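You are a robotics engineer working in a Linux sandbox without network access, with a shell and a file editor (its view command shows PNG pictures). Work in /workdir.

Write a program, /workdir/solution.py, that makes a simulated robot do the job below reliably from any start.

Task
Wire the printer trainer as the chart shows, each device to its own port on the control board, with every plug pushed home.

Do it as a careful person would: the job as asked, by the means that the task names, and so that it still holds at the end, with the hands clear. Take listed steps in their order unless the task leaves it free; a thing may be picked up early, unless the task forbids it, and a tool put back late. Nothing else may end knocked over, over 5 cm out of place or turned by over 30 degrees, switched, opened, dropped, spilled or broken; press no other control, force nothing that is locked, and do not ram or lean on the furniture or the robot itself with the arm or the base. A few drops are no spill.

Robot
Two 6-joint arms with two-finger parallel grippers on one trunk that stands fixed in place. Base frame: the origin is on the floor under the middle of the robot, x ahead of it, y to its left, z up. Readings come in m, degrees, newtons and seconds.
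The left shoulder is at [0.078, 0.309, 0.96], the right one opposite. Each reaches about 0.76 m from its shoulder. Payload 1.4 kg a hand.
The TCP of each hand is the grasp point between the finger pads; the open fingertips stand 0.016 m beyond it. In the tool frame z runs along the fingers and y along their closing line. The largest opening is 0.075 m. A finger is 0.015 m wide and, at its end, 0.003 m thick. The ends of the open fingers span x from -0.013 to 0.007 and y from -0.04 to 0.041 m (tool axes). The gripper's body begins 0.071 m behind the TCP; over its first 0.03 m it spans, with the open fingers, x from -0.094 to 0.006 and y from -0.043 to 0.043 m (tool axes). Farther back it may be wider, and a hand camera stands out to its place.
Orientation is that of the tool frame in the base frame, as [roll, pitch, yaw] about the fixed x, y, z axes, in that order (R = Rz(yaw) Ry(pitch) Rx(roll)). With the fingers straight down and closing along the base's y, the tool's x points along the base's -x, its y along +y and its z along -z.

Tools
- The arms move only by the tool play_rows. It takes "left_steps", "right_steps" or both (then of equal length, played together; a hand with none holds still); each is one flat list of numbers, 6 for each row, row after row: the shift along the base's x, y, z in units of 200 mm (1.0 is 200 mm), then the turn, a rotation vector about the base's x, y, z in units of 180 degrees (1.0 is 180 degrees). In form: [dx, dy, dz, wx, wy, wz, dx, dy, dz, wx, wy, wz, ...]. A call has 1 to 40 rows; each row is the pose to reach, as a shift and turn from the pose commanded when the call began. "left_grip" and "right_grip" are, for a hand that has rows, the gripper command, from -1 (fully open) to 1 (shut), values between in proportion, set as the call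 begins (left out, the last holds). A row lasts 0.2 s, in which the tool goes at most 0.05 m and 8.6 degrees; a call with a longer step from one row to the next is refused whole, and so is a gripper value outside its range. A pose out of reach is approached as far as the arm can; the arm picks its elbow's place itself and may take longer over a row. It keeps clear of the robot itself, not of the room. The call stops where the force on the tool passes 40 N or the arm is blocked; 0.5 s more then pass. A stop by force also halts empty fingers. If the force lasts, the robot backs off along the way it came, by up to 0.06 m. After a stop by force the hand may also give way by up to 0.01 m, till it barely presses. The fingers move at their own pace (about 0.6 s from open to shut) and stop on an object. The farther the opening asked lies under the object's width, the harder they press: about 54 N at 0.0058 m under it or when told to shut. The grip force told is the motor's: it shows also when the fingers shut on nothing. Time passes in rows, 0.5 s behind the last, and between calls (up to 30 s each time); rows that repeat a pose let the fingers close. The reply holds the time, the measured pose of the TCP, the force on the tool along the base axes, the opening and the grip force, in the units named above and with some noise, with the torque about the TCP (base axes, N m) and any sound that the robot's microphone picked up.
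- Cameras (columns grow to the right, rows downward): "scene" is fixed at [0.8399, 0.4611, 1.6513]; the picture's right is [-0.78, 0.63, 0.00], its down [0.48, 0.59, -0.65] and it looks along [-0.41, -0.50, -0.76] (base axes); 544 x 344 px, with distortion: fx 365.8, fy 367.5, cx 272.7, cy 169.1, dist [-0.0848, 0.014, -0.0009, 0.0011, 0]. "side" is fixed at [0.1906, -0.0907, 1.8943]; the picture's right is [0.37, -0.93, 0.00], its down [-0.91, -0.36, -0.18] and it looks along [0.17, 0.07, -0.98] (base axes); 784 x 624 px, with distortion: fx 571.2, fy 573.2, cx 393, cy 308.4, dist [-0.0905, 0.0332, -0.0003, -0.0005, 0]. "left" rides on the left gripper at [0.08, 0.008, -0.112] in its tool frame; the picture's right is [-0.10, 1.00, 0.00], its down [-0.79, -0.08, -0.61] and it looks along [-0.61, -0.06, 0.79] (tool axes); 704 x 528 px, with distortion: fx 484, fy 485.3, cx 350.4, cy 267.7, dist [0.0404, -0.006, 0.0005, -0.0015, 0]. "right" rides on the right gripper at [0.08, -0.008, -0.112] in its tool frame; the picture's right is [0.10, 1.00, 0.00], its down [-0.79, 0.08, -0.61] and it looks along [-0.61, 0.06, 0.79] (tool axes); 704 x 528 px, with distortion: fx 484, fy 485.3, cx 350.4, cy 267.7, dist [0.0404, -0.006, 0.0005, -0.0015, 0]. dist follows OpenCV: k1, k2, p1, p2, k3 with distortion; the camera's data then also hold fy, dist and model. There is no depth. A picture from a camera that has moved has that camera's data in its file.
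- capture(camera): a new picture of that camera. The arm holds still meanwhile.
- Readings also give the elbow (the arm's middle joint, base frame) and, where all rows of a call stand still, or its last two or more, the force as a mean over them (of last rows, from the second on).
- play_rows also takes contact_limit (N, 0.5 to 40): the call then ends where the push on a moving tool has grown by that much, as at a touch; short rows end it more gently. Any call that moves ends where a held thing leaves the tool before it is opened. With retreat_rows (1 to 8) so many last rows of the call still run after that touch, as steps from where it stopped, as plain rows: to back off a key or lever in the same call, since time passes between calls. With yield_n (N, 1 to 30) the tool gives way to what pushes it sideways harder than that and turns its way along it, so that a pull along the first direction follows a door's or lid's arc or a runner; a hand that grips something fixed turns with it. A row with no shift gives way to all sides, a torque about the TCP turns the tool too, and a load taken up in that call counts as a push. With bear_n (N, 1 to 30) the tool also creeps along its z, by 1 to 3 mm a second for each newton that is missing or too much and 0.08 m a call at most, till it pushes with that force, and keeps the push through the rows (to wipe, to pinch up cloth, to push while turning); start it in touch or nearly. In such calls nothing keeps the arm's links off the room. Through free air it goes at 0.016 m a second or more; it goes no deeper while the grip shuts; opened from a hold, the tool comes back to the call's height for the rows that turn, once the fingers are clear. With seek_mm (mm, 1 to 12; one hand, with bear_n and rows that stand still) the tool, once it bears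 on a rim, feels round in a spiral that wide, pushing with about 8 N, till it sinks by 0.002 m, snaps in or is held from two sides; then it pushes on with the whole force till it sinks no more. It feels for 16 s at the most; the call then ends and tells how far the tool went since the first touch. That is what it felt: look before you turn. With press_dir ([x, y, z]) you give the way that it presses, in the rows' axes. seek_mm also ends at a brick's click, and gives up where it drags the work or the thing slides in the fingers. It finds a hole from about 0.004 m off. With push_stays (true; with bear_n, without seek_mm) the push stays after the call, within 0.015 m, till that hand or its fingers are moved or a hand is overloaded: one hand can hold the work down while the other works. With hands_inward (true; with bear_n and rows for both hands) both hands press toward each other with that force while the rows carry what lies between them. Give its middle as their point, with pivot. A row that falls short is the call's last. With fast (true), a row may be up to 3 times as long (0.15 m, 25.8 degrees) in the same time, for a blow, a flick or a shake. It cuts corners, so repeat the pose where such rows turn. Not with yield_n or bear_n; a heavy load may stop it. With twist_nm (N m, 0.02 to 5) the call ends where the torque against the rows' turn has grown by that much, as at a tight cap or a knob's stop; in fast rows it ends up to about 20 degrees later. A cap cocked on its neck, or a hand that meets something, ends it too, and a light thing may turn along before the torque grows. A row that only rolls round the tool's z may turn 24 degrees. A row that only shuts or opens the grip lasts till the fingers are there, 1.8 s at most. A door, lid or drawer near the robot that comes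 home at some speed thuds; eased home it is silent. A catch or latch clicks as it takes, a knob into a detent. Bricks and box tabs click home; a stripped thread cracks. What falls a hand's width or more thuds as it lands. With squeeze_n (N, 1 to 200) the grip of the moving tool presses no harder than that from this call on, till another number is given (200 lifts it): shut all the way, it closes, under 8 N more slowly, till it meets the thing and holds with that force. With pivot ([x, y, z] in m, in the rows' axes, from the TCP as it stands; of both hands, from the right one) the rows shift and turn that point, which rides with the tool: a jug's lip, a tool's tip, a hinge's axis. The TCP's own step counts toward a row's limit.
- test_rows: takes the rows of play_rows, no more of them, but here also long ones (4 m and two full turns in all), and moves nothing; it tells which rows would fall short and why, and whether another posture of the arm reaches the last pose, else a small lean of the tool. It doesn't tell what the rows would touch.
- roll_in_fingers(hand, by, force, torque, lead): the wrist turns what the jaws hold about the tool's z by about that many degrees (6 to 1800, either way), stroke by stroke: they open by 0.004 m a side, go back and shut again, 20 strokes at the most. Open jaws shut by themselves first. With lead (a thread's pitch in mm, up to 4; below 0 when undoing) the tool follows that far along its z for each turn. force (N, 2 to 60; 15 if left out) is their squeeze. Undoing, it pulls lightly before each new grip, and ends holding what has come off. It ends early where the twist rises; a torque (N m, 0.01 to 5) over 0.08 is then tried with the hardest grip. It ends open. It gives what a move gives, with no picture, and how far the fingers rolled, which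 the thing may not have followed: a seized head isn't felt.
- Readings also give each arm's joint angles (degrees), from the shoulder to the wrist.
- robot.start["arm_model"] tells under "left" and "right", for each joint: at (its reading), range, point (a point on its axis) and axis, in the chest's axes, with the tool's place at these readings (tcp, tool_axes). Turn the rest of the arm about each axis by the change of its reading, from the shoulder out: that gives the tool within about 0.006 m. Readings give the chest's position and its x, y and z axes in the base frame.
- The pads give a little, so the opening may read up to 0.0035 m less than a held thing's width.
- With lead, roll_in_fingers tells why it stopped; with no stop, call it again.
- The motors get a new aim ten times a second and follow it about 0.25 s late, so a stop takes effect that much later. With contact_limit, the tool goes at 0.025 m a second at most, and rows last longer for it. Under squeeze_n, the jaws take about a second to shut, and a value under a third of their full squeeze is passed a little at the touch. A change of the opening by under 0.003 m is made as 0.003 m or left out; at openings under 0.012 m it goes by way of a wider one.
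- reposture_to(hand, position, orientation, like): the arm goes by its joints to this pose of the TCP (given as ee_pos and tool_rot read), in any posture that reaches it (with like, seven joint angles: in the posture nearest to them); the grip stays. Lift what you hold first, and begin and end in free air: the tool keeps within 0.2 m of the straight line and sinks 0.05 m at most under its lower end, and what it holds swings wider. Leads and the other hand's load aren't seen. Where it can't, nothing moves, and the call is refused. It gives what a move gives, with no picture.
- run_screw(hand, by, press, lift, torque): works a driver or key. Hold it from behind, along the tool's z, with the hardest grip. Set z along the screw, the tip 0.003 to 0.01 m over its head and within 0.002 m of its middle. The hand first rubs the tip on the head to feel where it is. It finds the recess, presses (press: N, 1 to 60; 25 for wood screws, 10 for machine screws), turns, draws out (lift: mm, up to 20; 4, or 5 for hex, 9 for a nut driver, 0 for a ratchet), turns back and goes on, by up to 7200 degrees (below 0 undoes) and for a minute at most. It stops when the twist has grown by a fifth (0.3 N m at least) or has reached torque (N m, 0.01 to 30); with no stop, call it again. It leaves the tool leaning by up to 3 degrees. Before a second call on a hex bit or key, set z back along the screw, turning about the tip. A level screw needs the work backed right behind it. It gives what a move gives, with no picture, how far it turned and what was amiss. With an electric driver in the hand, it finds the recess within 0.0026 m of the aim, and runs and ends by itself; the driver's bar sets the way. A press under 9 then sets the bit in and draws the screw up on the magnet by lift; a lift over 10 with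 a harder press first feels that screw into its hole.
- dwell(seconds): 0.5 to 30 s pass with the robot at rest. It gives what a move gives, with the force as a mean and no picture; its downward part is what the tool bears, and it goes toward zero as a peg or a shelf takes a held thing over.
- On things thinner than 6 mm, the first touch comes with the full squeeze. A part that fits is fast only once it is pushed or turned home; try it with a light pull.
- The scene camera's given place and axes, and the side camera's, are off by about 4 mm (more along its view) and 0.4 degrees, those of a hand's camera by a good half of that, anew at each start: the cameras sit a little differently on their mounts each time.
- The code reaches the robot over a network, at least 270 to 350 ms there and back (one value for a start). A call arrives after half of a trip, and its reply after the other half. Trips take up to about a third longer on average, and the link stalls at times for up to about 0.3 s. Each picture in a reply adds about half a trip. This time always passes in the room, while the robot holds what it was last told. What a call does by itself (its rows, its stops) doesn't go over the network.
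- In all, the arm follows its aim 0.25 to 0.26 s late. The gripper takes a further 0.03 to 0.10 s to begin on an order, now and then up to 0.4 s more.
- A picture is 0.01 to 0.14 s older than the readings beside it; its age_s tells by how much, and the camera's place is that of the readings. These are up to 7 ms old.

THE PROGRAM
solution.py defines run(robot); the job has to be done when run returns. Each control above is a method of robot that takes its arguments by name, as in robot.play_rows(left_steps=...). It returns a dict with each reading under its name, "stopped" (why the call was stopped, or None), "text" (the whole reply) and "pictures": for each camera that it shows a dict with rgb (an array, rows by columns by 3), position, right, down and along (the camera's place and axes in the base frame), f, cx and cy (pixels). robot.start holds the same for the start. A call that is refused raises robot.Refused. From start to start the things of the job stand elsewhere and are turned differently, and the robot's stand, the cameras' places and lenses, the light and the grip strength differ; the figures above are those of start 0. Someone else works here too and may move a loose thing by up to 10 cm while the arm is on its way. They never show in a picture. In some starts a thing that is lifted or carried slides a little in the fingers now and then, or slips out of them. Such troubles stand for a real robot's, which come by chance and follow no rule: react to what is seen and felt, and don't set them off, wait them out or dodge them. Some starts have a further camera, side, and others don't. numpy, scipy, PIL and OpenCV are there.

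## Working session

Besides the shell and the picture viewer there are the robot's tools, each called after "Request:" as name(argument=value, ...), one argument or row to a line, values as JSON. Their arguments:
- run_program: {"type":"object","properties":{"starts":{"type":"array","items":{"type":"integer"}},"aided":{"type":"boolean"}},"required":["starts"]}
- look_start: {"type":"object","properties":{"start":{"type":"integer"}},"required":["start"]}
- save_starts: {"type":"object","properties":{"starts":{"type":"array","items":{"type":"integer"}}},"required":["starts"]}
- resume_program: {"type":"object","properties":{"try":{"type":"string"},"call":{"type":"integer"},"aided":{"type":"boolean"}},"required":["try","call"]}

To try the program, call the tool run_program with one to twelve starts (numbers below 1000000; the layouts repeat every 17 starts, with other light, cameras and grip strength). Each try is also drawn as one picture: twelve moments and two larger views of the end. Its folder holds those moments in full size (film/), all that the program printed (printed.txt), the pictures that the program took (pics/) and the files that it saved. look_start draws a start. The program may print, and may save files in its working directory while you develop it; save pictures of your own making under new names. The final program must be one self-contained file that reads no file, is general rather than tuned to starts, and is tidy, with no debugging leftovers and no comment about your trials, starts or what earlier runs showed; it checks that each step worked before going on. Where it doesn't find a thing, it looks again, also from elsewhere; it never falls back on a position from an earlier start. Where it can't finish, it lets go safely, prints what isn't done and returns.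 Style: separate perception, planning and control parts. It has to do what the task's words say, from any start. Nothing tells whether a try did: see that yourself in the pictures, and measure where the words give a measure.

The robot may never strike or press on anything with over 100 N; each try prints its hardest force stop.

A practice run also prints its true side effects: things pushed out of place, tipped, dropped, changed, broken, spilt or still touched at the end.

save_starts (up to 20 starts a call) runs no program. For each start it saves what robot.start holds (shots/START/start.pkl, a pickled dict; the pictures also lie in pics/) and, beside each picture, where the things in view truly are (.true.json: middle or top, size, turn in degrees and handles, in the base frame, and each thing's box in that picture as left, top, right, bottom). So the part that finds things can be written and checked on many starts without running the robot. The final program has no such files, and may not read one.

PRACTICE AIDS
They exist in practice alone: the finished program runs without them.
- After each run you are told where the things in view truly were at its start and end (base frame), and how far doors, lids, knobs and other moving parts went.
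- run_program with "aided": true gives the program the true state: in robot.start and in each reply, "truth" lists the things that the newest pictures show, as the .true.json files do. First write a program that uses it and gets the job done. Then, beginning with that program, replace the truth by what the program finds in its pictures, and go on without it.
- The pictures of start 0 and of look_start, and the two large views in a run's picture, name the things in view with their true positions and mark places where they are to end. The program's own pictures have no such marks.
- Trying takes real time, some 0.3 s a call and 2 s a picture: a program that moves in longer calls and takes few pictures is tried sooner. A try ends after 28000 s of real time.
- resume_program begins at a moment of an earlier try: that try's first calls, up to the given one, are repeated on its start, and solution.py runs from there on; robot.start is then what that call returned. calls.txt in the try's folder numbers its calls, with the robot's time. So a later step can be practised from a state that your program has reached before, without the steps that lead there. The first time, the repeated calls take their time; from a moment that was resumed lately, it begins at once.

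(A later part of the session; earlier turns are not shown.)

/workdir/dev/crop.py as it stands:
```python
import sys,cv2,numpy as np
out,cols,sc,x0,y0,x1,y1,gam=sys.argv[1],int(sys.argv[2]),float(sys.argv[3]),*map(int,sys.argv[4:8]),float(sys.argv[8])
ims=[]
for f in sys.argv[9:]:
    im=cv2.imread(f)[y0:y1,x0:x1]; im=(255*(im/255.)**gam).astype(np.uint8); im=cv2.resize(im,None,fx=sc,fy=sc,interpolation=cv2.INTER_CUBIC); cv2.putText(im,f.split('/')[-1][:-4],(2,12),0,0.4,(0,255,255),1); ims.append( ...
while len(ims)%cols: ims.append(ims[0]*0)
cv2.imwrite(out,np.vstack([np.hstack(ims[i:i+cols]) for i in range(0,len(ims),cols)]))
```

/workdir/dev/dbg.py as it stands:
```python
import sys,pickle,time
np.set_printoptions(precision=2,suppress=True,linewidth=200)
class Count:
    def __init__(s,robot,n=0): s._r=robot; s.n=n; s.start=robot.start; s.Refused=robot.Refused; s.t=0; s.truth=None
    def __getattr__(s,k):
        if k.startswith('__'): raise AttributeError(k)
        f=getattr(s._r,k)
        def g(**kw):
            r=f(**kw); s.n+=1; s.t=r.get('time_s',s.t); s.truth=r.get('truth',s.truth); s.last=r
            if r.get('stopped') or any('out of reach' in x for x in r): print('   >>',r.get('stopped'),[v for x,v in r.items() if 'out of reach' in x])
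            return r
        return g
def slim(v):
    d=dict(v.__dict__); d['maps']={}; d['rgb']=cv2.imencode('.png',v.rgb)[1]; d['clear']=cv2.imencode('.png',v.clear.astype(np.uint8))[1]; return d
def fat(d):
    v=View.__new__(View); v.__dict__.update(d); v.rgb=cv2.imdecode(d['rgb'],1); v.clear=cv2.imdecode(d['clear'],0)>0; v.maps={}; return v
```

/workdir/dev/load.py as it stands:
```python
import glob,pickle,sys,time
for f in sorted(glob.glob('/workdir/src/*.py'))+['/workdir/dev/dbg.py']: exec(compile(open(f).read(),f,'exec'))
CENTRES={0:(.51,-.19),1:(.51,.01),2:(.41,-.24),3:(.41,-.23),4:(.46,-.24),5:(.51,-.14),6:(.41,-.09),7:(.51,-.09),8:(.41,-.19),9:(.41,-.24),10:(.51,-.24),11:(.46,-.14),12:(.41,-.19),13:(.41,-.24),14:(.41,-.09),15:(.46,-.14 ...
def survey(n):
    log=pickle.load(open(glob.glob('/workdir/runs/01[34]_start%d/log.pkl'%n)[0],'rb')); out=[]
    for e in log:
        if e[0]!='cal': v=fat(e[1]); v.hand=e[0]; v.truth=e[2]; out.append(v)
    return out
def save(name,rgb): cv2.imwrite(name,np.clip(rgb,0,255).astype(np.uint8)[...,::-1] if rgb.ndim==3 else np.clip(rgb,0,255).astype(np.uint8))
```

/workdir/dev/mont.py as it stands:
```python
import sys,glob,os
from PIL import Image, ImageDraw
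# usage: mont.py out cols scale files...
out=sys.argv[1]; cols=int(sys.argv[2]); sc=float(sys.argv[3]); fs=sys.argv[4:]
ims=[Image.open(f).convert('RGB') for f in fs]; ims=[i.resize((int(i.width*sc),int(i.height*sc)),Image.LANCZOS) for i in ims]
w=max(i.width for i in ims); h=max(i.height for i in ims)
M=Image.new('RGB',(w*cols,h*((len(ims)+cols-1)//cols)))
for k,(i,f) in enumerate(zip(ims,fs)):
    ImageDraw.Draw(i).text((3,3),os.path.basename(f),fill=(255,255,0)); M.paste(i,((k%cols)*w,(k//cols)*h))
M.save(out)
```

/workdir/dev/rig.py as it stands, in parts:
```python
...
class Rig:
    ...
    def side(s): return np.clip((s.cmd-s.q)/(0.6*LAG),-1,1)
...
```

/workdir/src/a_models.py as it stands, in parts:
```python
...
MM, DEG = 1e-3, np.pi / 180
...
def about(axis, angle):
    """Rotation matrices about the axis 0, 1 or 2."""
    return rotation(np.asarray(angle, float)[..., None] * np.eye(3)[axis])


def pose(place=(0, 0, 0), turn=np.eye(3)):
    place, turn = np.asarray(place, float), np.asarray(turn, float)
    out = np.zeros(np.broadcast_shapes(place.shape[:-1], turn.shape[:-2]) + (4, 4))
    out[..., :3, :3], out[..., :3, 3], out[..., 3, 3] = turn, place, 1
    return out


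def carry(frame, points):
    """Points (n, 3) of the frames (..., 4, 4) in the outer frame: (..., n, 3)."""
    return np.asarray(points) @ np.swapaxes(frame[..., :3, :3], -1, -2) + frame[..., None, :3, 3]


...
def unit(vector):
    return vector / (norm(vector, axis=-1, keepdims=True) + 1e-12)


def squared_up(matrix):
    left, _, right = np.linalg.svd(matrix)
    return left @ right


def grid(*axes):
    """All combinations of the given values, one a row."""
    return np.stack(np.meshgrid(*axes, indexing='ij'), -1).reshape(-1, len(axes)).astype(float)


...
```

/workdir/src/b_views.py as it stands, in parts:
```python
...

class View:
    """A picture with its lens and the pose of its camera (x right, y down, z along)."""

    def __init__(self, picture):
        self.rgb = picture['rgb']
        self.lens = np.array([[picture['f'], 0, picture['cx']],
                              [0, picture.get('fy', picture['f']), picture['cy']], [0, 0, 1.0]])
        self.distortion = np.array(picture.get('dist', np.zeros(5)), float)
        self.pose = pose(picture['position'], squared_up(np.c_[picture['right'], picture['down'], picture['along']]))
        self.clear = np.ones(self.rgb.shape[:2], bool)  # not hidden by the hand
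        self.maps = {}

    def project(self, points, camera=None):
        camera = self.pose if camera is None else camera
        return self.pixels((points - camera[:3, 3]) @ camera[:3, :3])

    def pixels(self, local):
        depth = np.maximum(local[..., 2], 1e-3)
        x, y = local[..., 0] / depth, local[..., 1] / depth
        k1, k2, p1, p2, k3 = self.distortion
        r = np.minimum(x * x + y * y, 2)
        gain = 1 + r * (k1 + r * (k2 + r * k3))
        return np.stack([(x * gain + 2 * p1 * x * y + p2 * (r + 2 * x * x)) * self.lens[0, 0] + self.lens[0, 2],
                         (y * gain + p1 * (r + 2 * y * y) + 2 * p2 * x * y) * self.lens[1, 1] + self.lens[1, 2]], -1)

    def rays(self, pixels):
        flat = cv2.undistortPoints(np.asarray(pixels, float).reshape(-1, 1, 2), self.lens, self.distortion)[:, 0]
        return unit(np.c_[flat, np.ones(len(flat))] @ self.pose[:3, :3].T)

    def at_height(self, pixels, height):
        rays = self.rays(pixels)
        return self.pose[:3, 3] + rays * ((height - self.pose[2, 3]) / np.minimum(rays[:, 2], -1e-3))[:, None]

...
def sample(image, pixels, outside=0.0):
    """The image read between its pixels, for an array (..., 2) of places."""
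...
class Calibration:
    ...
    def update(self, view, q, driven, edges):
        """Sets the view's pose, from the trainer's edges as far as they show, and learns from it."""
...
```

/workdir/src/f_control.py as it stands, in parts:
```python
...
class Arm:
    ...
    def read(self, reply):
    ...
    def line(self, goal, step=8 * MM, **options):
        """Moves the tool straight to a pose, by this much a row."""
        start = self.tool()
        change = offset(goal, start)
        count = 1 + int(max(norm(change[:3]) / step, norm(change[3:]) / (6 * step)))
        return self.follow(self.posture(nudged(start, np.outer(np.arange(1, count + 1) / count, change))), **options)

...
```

View /workdir/pics/m1.png

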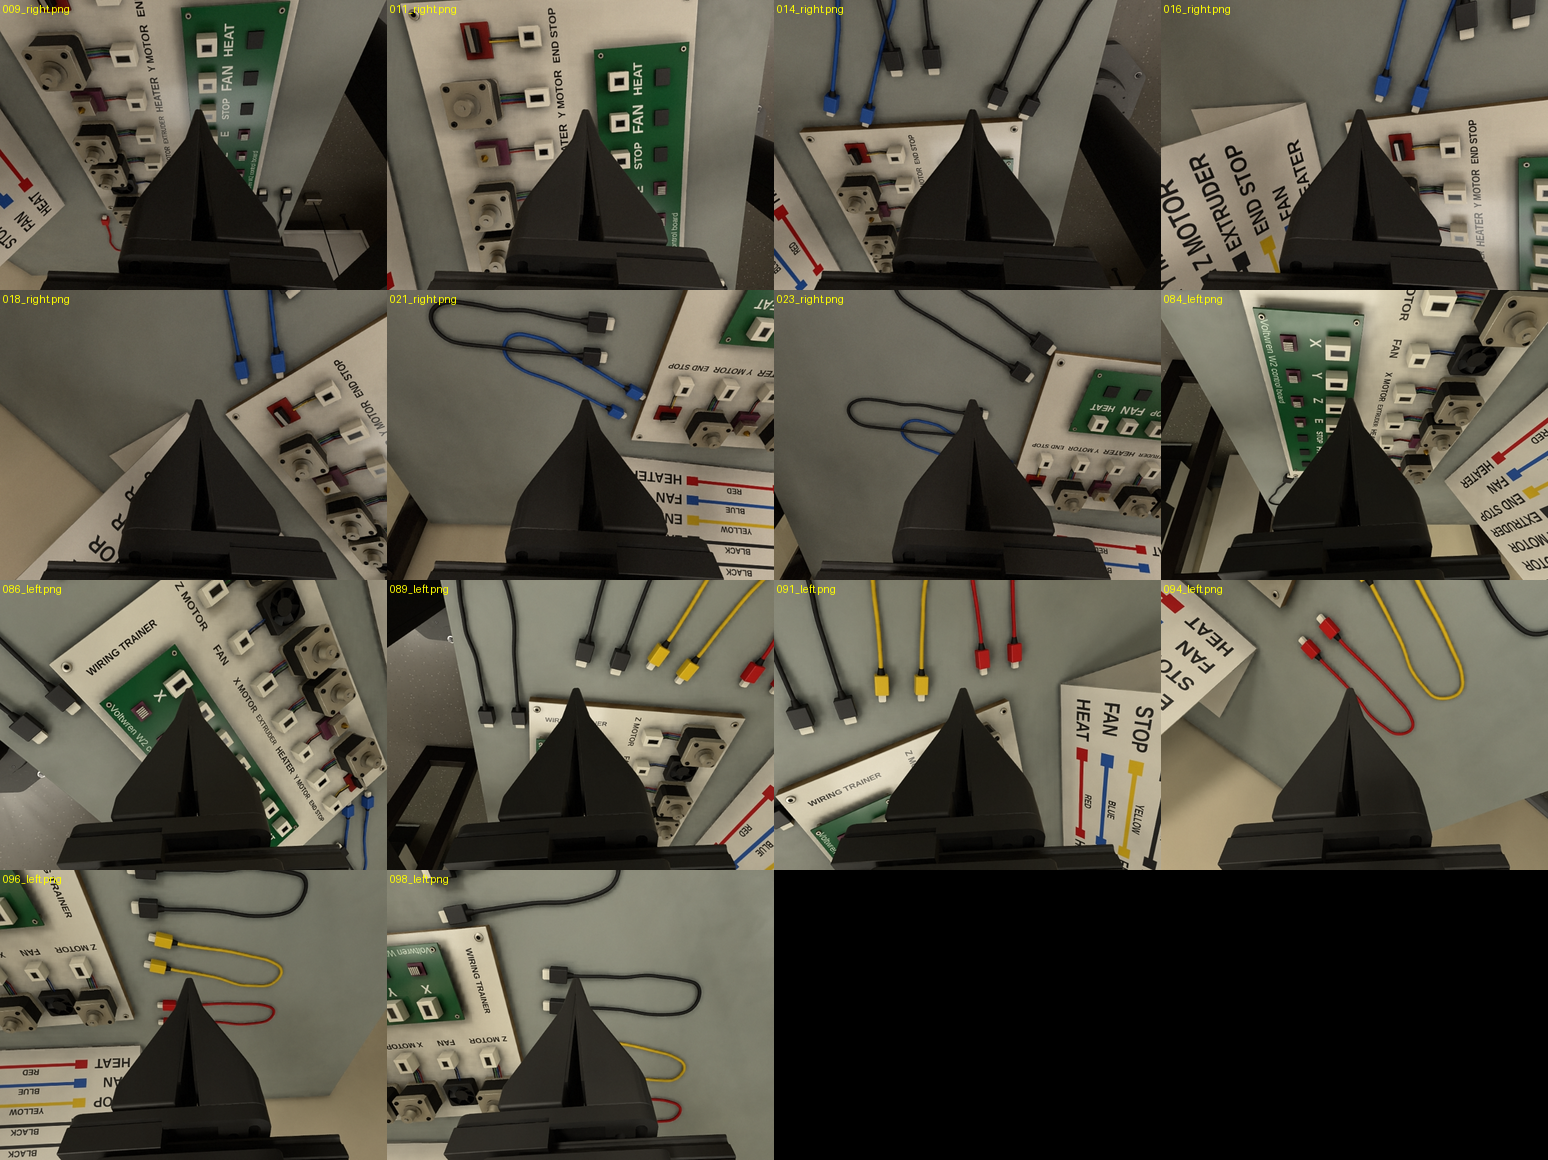

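View /workdir/pics/m2.png

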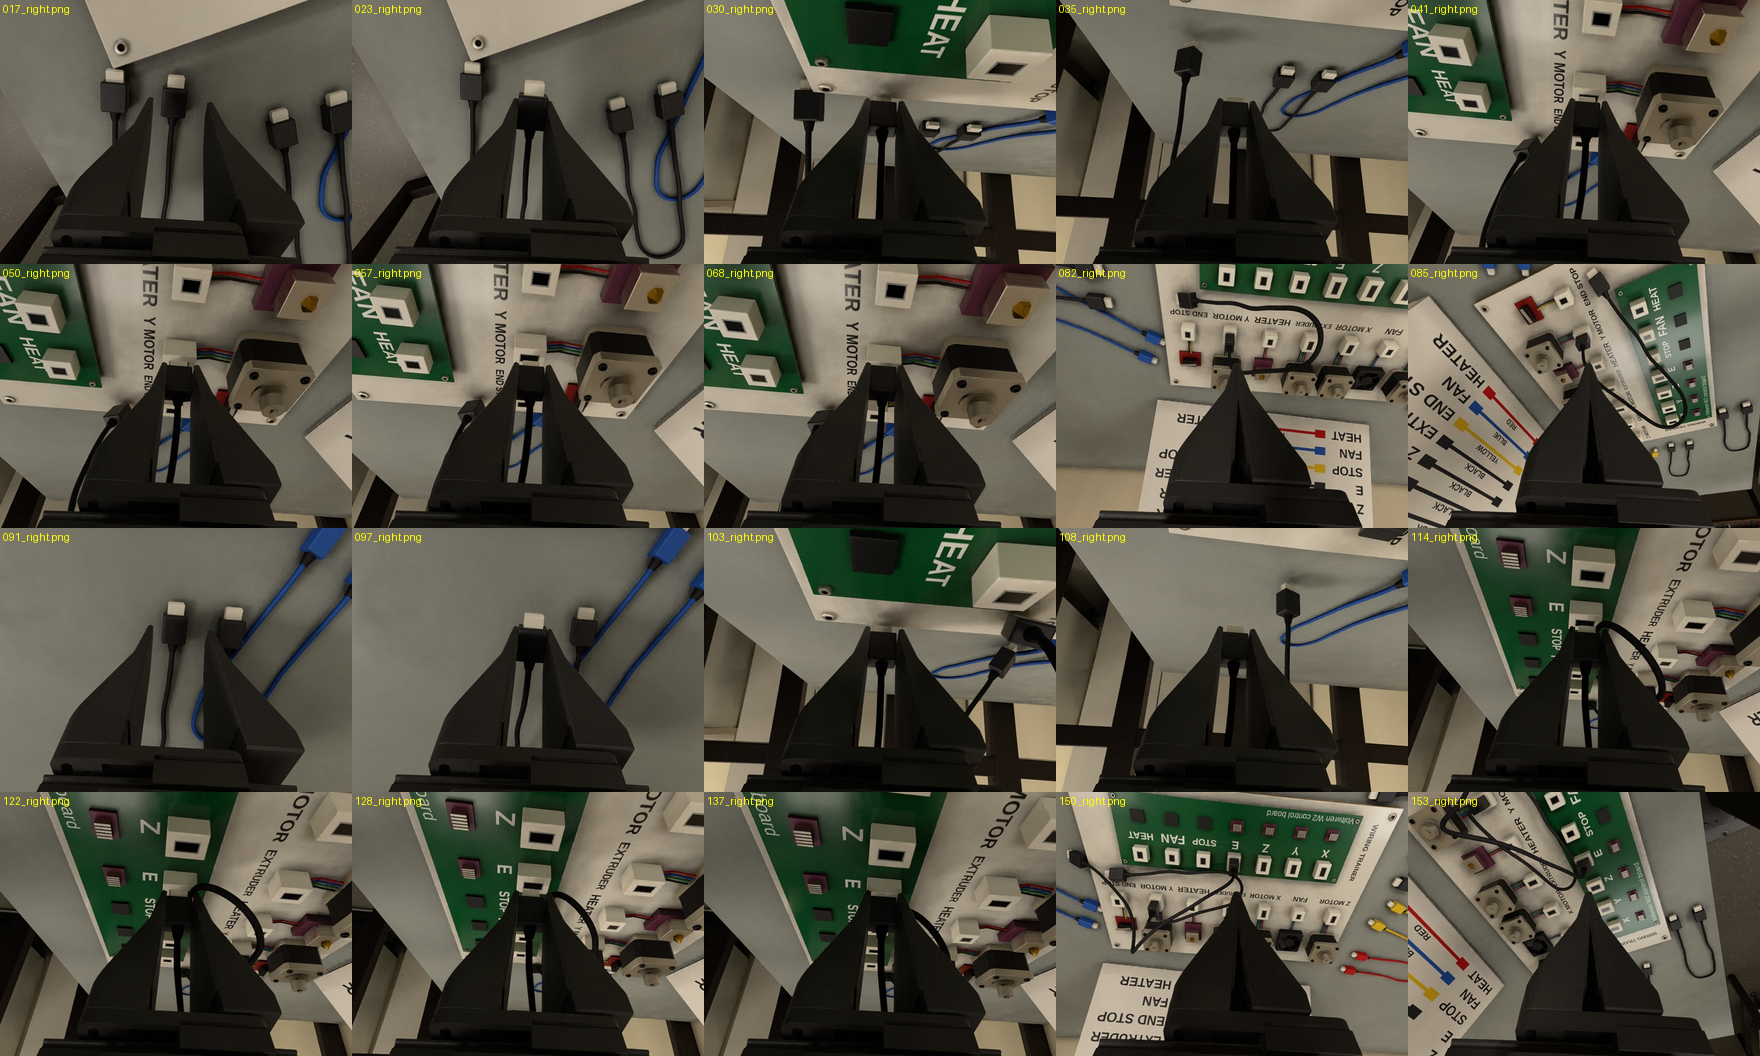

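```bash
cd /workdir; python dev/crop.py pics/m1.png 6 2.2 300 130 430 310 0.55 runs/018_start0/pics/{023,030,035,041,050,068}_right.png $(ls runs/018_start4/pics/*right.png | grep -v 000_ | sed -n '6,11p') $(ls runs/018_start11/pics/*right.png | grep -v 000_ | sed -n '6,11p'); cat runs/018_start0/out.txt | head -60
```

```text
[ 0.51 -0.19  0.74]
view True 0.9639423076923077 [-0.    0.   -0.   -0.03 -0.01  0.02]
view True 0.9870689655172413 [-0.06  0.27 -0.05 -0.27 -0.12  0.57]
view True 0.9949748743718593 [ 0.05  0.15  0.06 -0.43  0.35  0.39]
view True 1.0 [-0.02 -0.01 -0.   -0.11 -0.3  -0.04]
hover 13 t 25.8 err [ 0.47 -0.99 -3.32] [ 0.51 -0.43 -0.38] gap 0.032 F [-0.4 -0.9  2.5] 
down 14 t 29.0 err [-4.17 -1.47  1.08] [ 0.37  0.46 -0.31] gap 0.032 F [-1.7  0.7  5.5] 
shut 16 t 33.3 err [-2.69 -1.22  1.29] [ 0.24  0.23 -0.3 ] gap 0.0166 F [-0.4 -1.6  1.5] 
   in hand [-0.99  0.3  12.64] -23.0 90 [np.float64(74.69651594016233), np.float64(-105.30348405983767)]
wall 20 t 41.4 err [-2.06 -3.66 -2.34] [-0.11  0.48 -0.46] gap 0.0166 F [-0.1 -1.8  1.4] 
   in hand [-8.52  0.05 16.61] 0.0 21 [np.float64(57.919978196471675), np.float64(15.923373252819097)]
pinch [ -89.92 -187.21   29.17]
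   in hand [-8.54 -0.18 15.81] 1.0 20 [np.float64(54.99435561359689), np.float64(14.995859793921529)]
 over 32 t 63.3 err [-1.49  2.73 -3.04] [0.07 0.49 0.45] gap 0.016 F [-4.3  0.2 -0.2] 
      trim [-0.38  0.58] [-0.09 -0.1 ] [-0.92  0.9 ]
      trim [-0.   -0.29] [0.07 0.09] [-0.   -0.74]
      trim [-0.  -0.2] [-0.07  0.15] [-0.   -0.79]
      trim [ 0.   -0.25] [0.05 0.04] [-0.   -0.88]
   left [ 0.    0.27  0.   -0.02  0.05  0.  ]
   touch [-0.04  0.46 -0.85] [ 0.05  2.   17.2 ] [-3.3 -0.6  2.6]
   push [-3.54 -1.59 -6.82] [ 0.4  0.2 25.7]
   MISS [ 0.05  2.   17.2 ]
 over 44 t 83.2 err [ 0.88  4.21 -0.73] [ 0.11 -0.2   0.27] gap 0.016 F [-2.3  0.   0.3] 
      trim [-0.22  1.2 ] [0.18 0.02] [-0.68  0.97]
      trim [-0.31 -0.62] [-0.04 -0.07] [-0.79 -0.91]
      trim [ 0.   -0.38] [0.03 0.08] [-0.   -0.87]
      trim [0.   0.21] [-0.05 -0.11] [-0.    0.96]
      trim [0.   0.27] [-0.01 -0.17] [-0.    1.02]
   left [ 0.    0.66  0.    0.06 -0.08  0.  ]
   touch [-0.17 -1.6  -1.02] [ 0.05  0.   17.2 ] [-4.1 -0.2  2.8]
   push [ -4.43  -2.41 -14.11] [ 0.1 -1.  22.4]
   OK [0.05 0.   9.2 ]
SIDE 54 seated [([-21.0, -178.0, 29.0], 22.0, 26), ([23.0, -110.0, 38.0], 1.0, 1)]
SIDE 58 drawn [([-22.0, -165.0, 26.0], 18.0, 46), ([23.0, -110.0, 38.0], 1.0, 1)]
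view True 0.8902439024390244 [ 0.22  0.04  0.16  0.67 -1.23 -0.49]
SIDE 64 released [([-22.0, -164.0, 24.0], 9.0, 58), ([23.0, -110.0, 38.0], 1.0, 1)]
view True 0.8997613365155132 [-0.49  0.02 -0.57  1.51  2.93 -0.25]
hover 70 t 132.4 err [2.   0.84 1.94] [-0.41 -0.62 -0.5 ] gap 0.032 F [-1.  -0.2  2. ] 
down 71 t 135.9 err [-2.13 -0.1   3.84] [ 0.14  0.31 -0.01] gap 0.032 F [-3.3  3.1  5.9] 
shut 73 t 140.2 err [-0.4   1.42  4.67] [0.26 0.08 0.18] gap 0.0166 F [-2.8  2.1  1.1] 
   in hand [-3.45 -0.31 13.55] 0.0 90 [np.float64(74.53941610131668), np.float64(-105.46058389868332)]
wall 77 t 148.4 err [-5.18 -1.92 -5.52] [-0.15  0.97 -0.54] gap 0.0166 F [-0.2 -0.3  3.5] 
   in hand [-10.56   0.04  15.37] 0.0 14 [np.float64(50.94967301716565), np.float64(22.954615765693266)]
pinch [ -91.83 -188.33   27.94]
   in hand [-10.66   0.63  14.31] 1.0 13 [np.float64(47.69753458601997), np.float64(21.697818112467715)]
 over 89 t 169.7 err [ 0.54  2.75 -0.16] [ 0.03 -0.37  0.18] gap 0.016 F [-2.7 -0.5  0.4] 
      trim [-0.    0.42] [0.05 0.05] [-0.   0.9]
      trim [-0.21 -0.41] [0.14 0.01] [-0.65 -0.93]
      trim [-0.28 -0.  ] [-0.05  0.02] [-0.73 -0.  ]
      trim [ 0.  -0.2] [0.01 0.09] [-0.   -0.93]
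   left [ 0.    0.77  0.    0.02 -0.03  0.  ]
   touch [ 0.24 -0.32 -0.02] [ 0.1   2.   17.25] [-0.6 -0.2  1.7]
   push [-1.95 -0.92 -4.5 ] [ 0.3  0.3 24.9]
   MISS [ 0.1   2.   17.25]
 over 101 t 189.8 err [-1.25  2.67 -0.82] [-0.05  0.23  0.06] gap 0.016 F [ 0.1 -0.7  1.4] 
      trim [-0.59  0.86] [ 0.13 -0.29] [-0.96  0.87]
      trim [-0.32  0.13] [-0.13 -0.03] [-1.03  1.04]
      trim [ 0.11 -0.29] [ 0.39 -0.05] [ 1.2  -0.99]
      trim [-0.2  0. ] [ 0.02 -0.06] [-0.96 -0.  ]
      trim [-0.29  0.22] [-0.39 -0.04] [-0.97  1.06]
```

View /workdir/pics/m1.png

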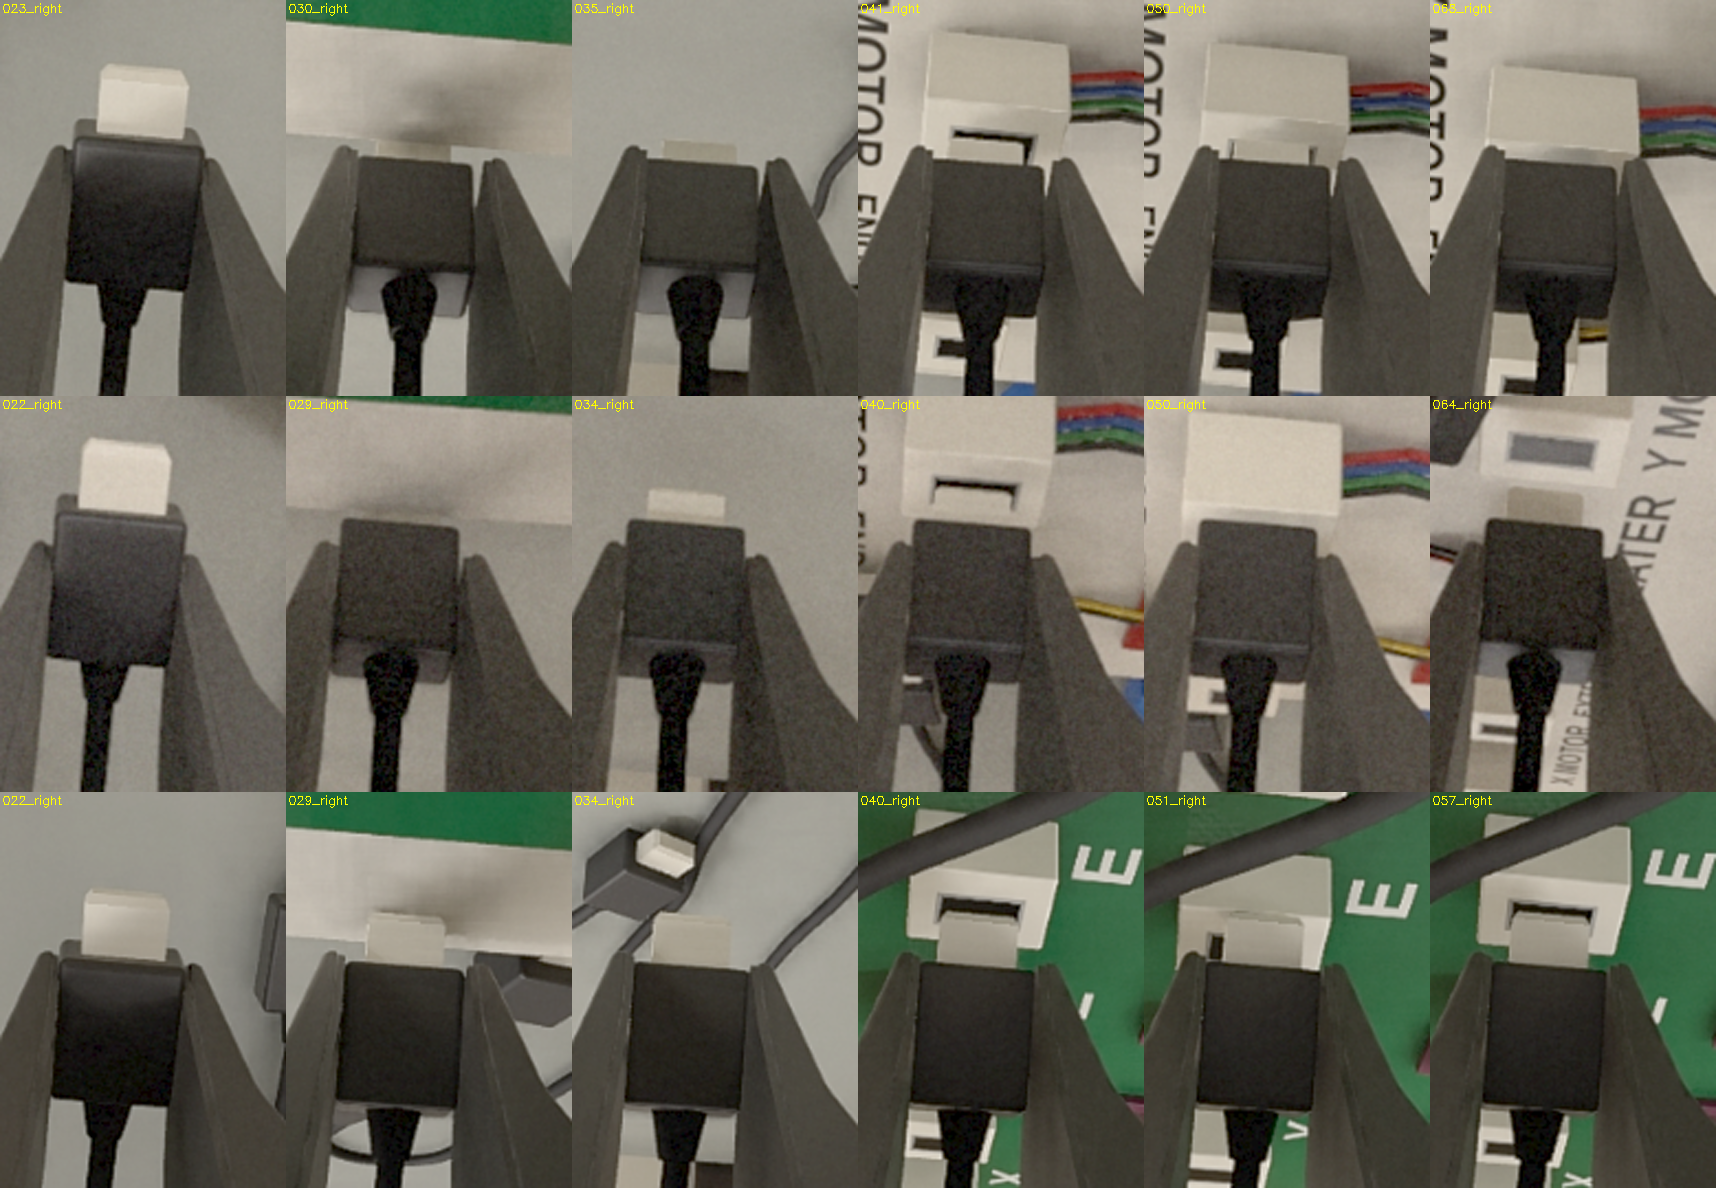

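```bash
cd /workdir; python dev/mont.py pics/m1.png 4 0.85 shots/{0,1,2,3,5,6,8,10,11,13,15,16}/pics/000_scene.png; python - <<'E'
import json,glob
for n in range(17):
    for f in glob.glob('/workdir/shots/%d/pics/000_scene.true.json'%n):
        d=json.load(open(f)); d=d if isinstance(d,list) else d.get('things',d)
        print(n,sorted(set(t['name'] for t in d)), len(glob.glob('/workdir/shots/%d/pics/*side.png'%n)))
E
```

```text
0 ['black lead', 'black plug', 'blue lead', 'yellow lead', 'yellow plug'] 1
1 ['black lead', 'black plug', 'blue lead', 'yellow lead', 'yellow plug'] 1
2 ['black lead', 'black plug', 'blue lead', 'yellow lead', 'yellow plug'] 1
3 ['black lead', 'black plug', 'blue lead', 'yellow lead', 'yellow plug'] 1
4 ['black lead', 'black plug', 'blue lead', 'yellow lead', 'yellow plug'] 1
5 ['black lead', 'black plug', 'blue lead', 'yellow lead', 'yellow plug'] 1
6 ['black lead', 'black plug', 'blue lead', 'yellow lead', 'yellow plug'] 1
7 ['black lead', 'black plug', 'blue lead', 'yellow lead', 'yellow plug'] 1
8 ['black lead', 'black plug', 'blue lead', 'yellow lead', 'yellow plug'] 1
9 ['black lead', 'black plug', 'blue lead', 'yellow lead', 'yellow plug'] 1
10 ['black lead', 'black plug', 'blue lead', 'yellow lead', 'yellow plug'] 1
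11 ['black lead', 'black plug', 'blue lead', 'yellow lead', 'yellow plug'] 1
12 ['black lead', 'black plug', 'blue lead', 'yellow lead', 'yellow plug'] 1
13 ['black lead', 'black plug', 'blue lead', 'yellow lead', 'yellow plug'] 1
14 ['black lead', 'black plug', 'blue lead', 'yellow lead', 'yellow plug'] 1
15 ['black lead', 'black plug', 'blue lead', 'yellow lead', 'yellow plug'] 1
16 ['black lead', 'black plug', 'blue lead', 'yellow lead', 'yellow plug'] 1
```

View /workdir/pics/m1.png

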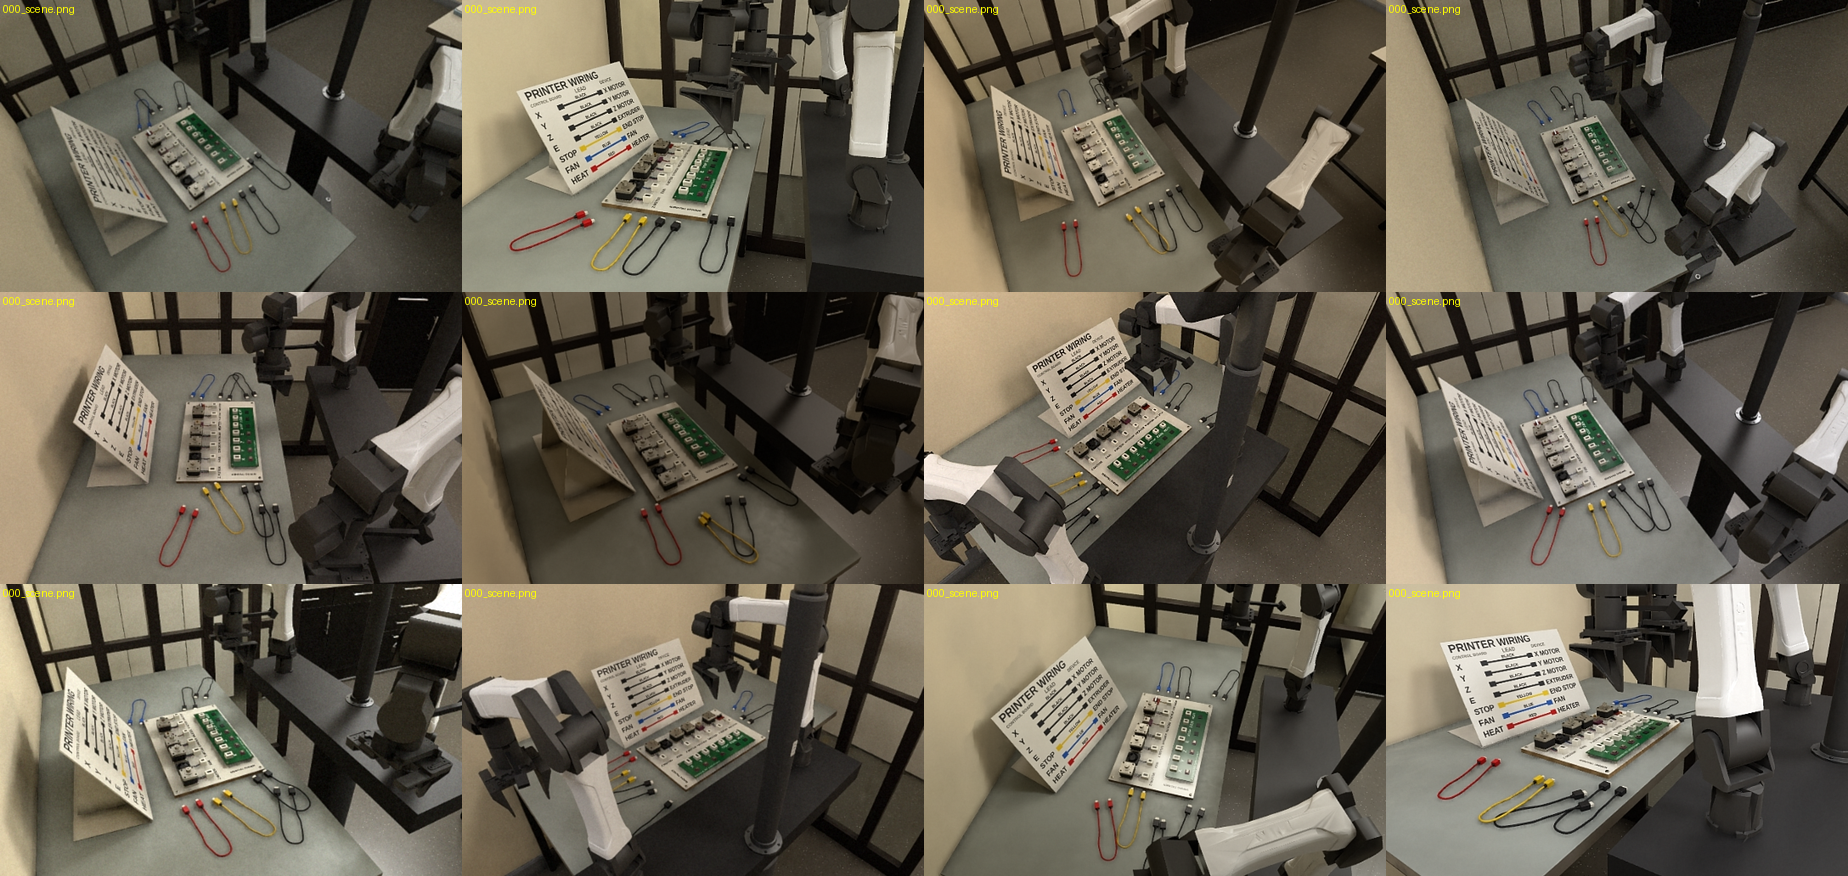

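```bash
cd /workdir; python - <<'E'
import re
s=open('src/b_views.py').read()
old=s[s.index('class View:'):s.index('    def at_height(')]
new='''class View:
    """A picture, rid of its distortion, and the pose of its camera (x right, y down, z along)."""

    def __init__(self, picture):
        self.lens = np.array([[picture['f'], 0, picture['cx']],
                              [0, picture.get('fy', picture['f']), picture['cy']], [0, 0, 1.0]])
        source = cv2.initUndistortRectifyMap(self.lens, np.array(picture.get('dist', np.zeros(5)), float), None,
                                             self.lens, picture['rgb'].shape[1::-1], cv2.CV_32FC1)
        self.rgb = cv2.remap(picture['rgb'], *source, cv2.INTER_CUBIC, borderMode=cv2.BORDER_REPLICATE)
        self.pose = pose(picture['position'], squared_up(np.c_[picture['right'], picture['down'], picture['along']]))
        self.clear = np.ones(self.rgb.shape[:2], bool)  # not hidden by the hand

    def project(self, points, camera=None):
        camera = self.pose if camera is None else camera
        return self.pixels((points - camera[:3, 3]) @ camera[:3, :3])

    def pixels(self, local):
        return local[..., :2] / np.maximum(local[..., 2:], 1e-3) * np.diag(self.lens)[:2] + self.lens[:2, 2]

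    def rays(self, pixels):
        flat = (pixels - self.lens[:2, 2]) / np.diag(self.lens)[:2]
        return unit(np.c_[flat, np.ones(len(flat))] @ self.pose[:3, :3].T)

'''
s=s.replace(old,new)
open('src/b_views.py','w').write(s)
s=open('dev/dbg.py').read()
s=s[:s.index('def slim')]+'''def slim(v):
    d={k:x for k,x in v.__dict__.items() if k!='maps'}; d['rgb']=cv2.imencode('.png',v.rgb)[1]; d['clear']=cv2.imencode('.png',v.clear.astype(np.uint8))[1]; return d
def fat(d):
    v=View.__new__(View); v.__dict__.update(d); v.rgb=cv2.imdecode(d['rgb'],1); v.clear=cv2.imdecode(d['clear'],0)>0
    if 'distortion' in d:
        src=cv2.initUndistortRectifyMap(v.lens,v.distortion,None,v.lens,v.rgb.shape[1::-1],cv2.CV_32FC1)
        v.rgb=cv2.remap(v.rgb,*src,cv2.INTER_CUBIC,borderMode=cv2.BORDER_REPLICATE); v.clear=cv2.remap(v.clear.astype(np.uint8),*src,cv2.INTER_NEAREST,borderMode=cv2.BORDER_REPLICATE)>0; del v.distortion
    return v
'''
open('dev/dbg.py','w').write(s)
E
cat > dev/t10.py <<'E'
exec(open('/workdir/dev/load.py').read())
ims=[]
for n in (0,10,6):
    V=survey(n)
    for i,v in enumerate(V):
        if i in (5,6,7,12,14,15,16):
            im=v.rgb.copy(); cv2.putText(im,'%d %d'%(n,i),(5,30),0,1,(255,255,0),2); ims.append(cv2.resize(im,None,fx=.38,fy=.38,interpolation=cv2.INTER_AREA))
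save('pics/m1.png',np.vstack([np.hstack(ims[i:i+7]) for i in range(0,21,7)]))
V=survey(0)
for i in (7,16,14): save('pics/c%d.png'%i,V[i].rgb)
E
python dev/t10.py
```

```text
(no output)
```

View /workdir/pics/m1.png

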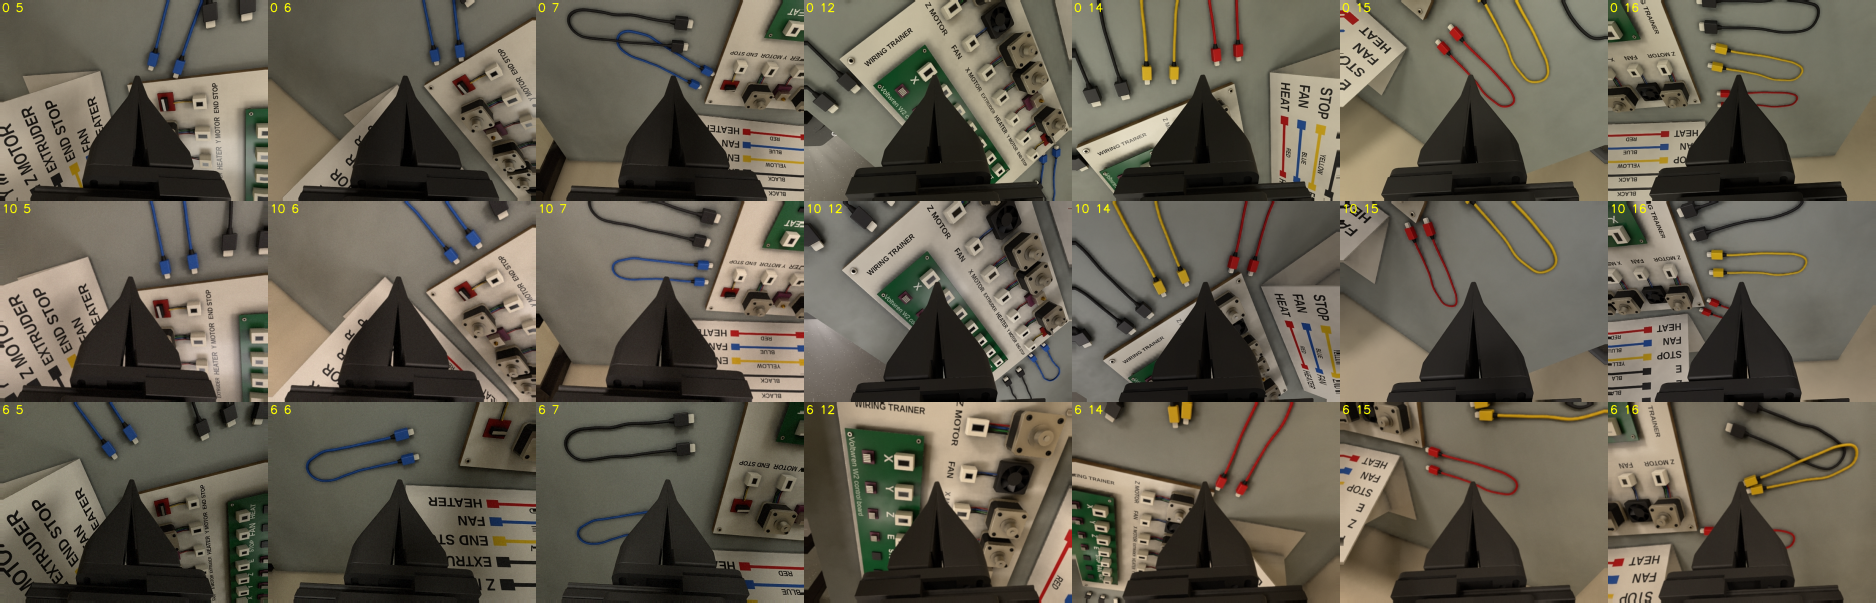

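```bash
cd /workdir; cat > dev/t10.py <<'E'
exec(open('/workdir/dev/load.py').read())
V=survey(0)
st=pickle.load(open('shots/0/start.pkl','rb')); B=pose([.51,-.19,.74])
for k in ('side','scene'):
    v=View(st['pictures'][k]); v.pose=inv(B)@v.pose; V.append(v)
rows=[]
for slope in (60,63,66):
    F=pose([.205,-.02,0],about(2,-4.1*DEG)@about(1,(90-slope)*DEG))
    g=grid([0],np.arange(230,-230,-1.25),np.arange(320,-20,-1.25))*MM; ims=[]
    for i in (7,14,16,-2,-1):
        v=V[i]; im=sample(v.rgb,v.project(carry(F,g))).reshape(368,272,3).transpose(1,0,2).copy()
        for z in range(0,301,50): cv2.line(im,(0,int((320-z)/1.25)),(368,int((320-z)/1.25)),(0,255,0),1)
        for y in range(-200,201,100): cv2.line(im,(int((230-y)/1.25),0),(int((230-y)/1.25),272),(0,255,0),1)
        ims.append(im*1.3)
    rows.append(np.hstack(ims))
save('pics/m1.png',np.vstack(rows))
E
python dev/t10.py
```

```text
(no output)
```

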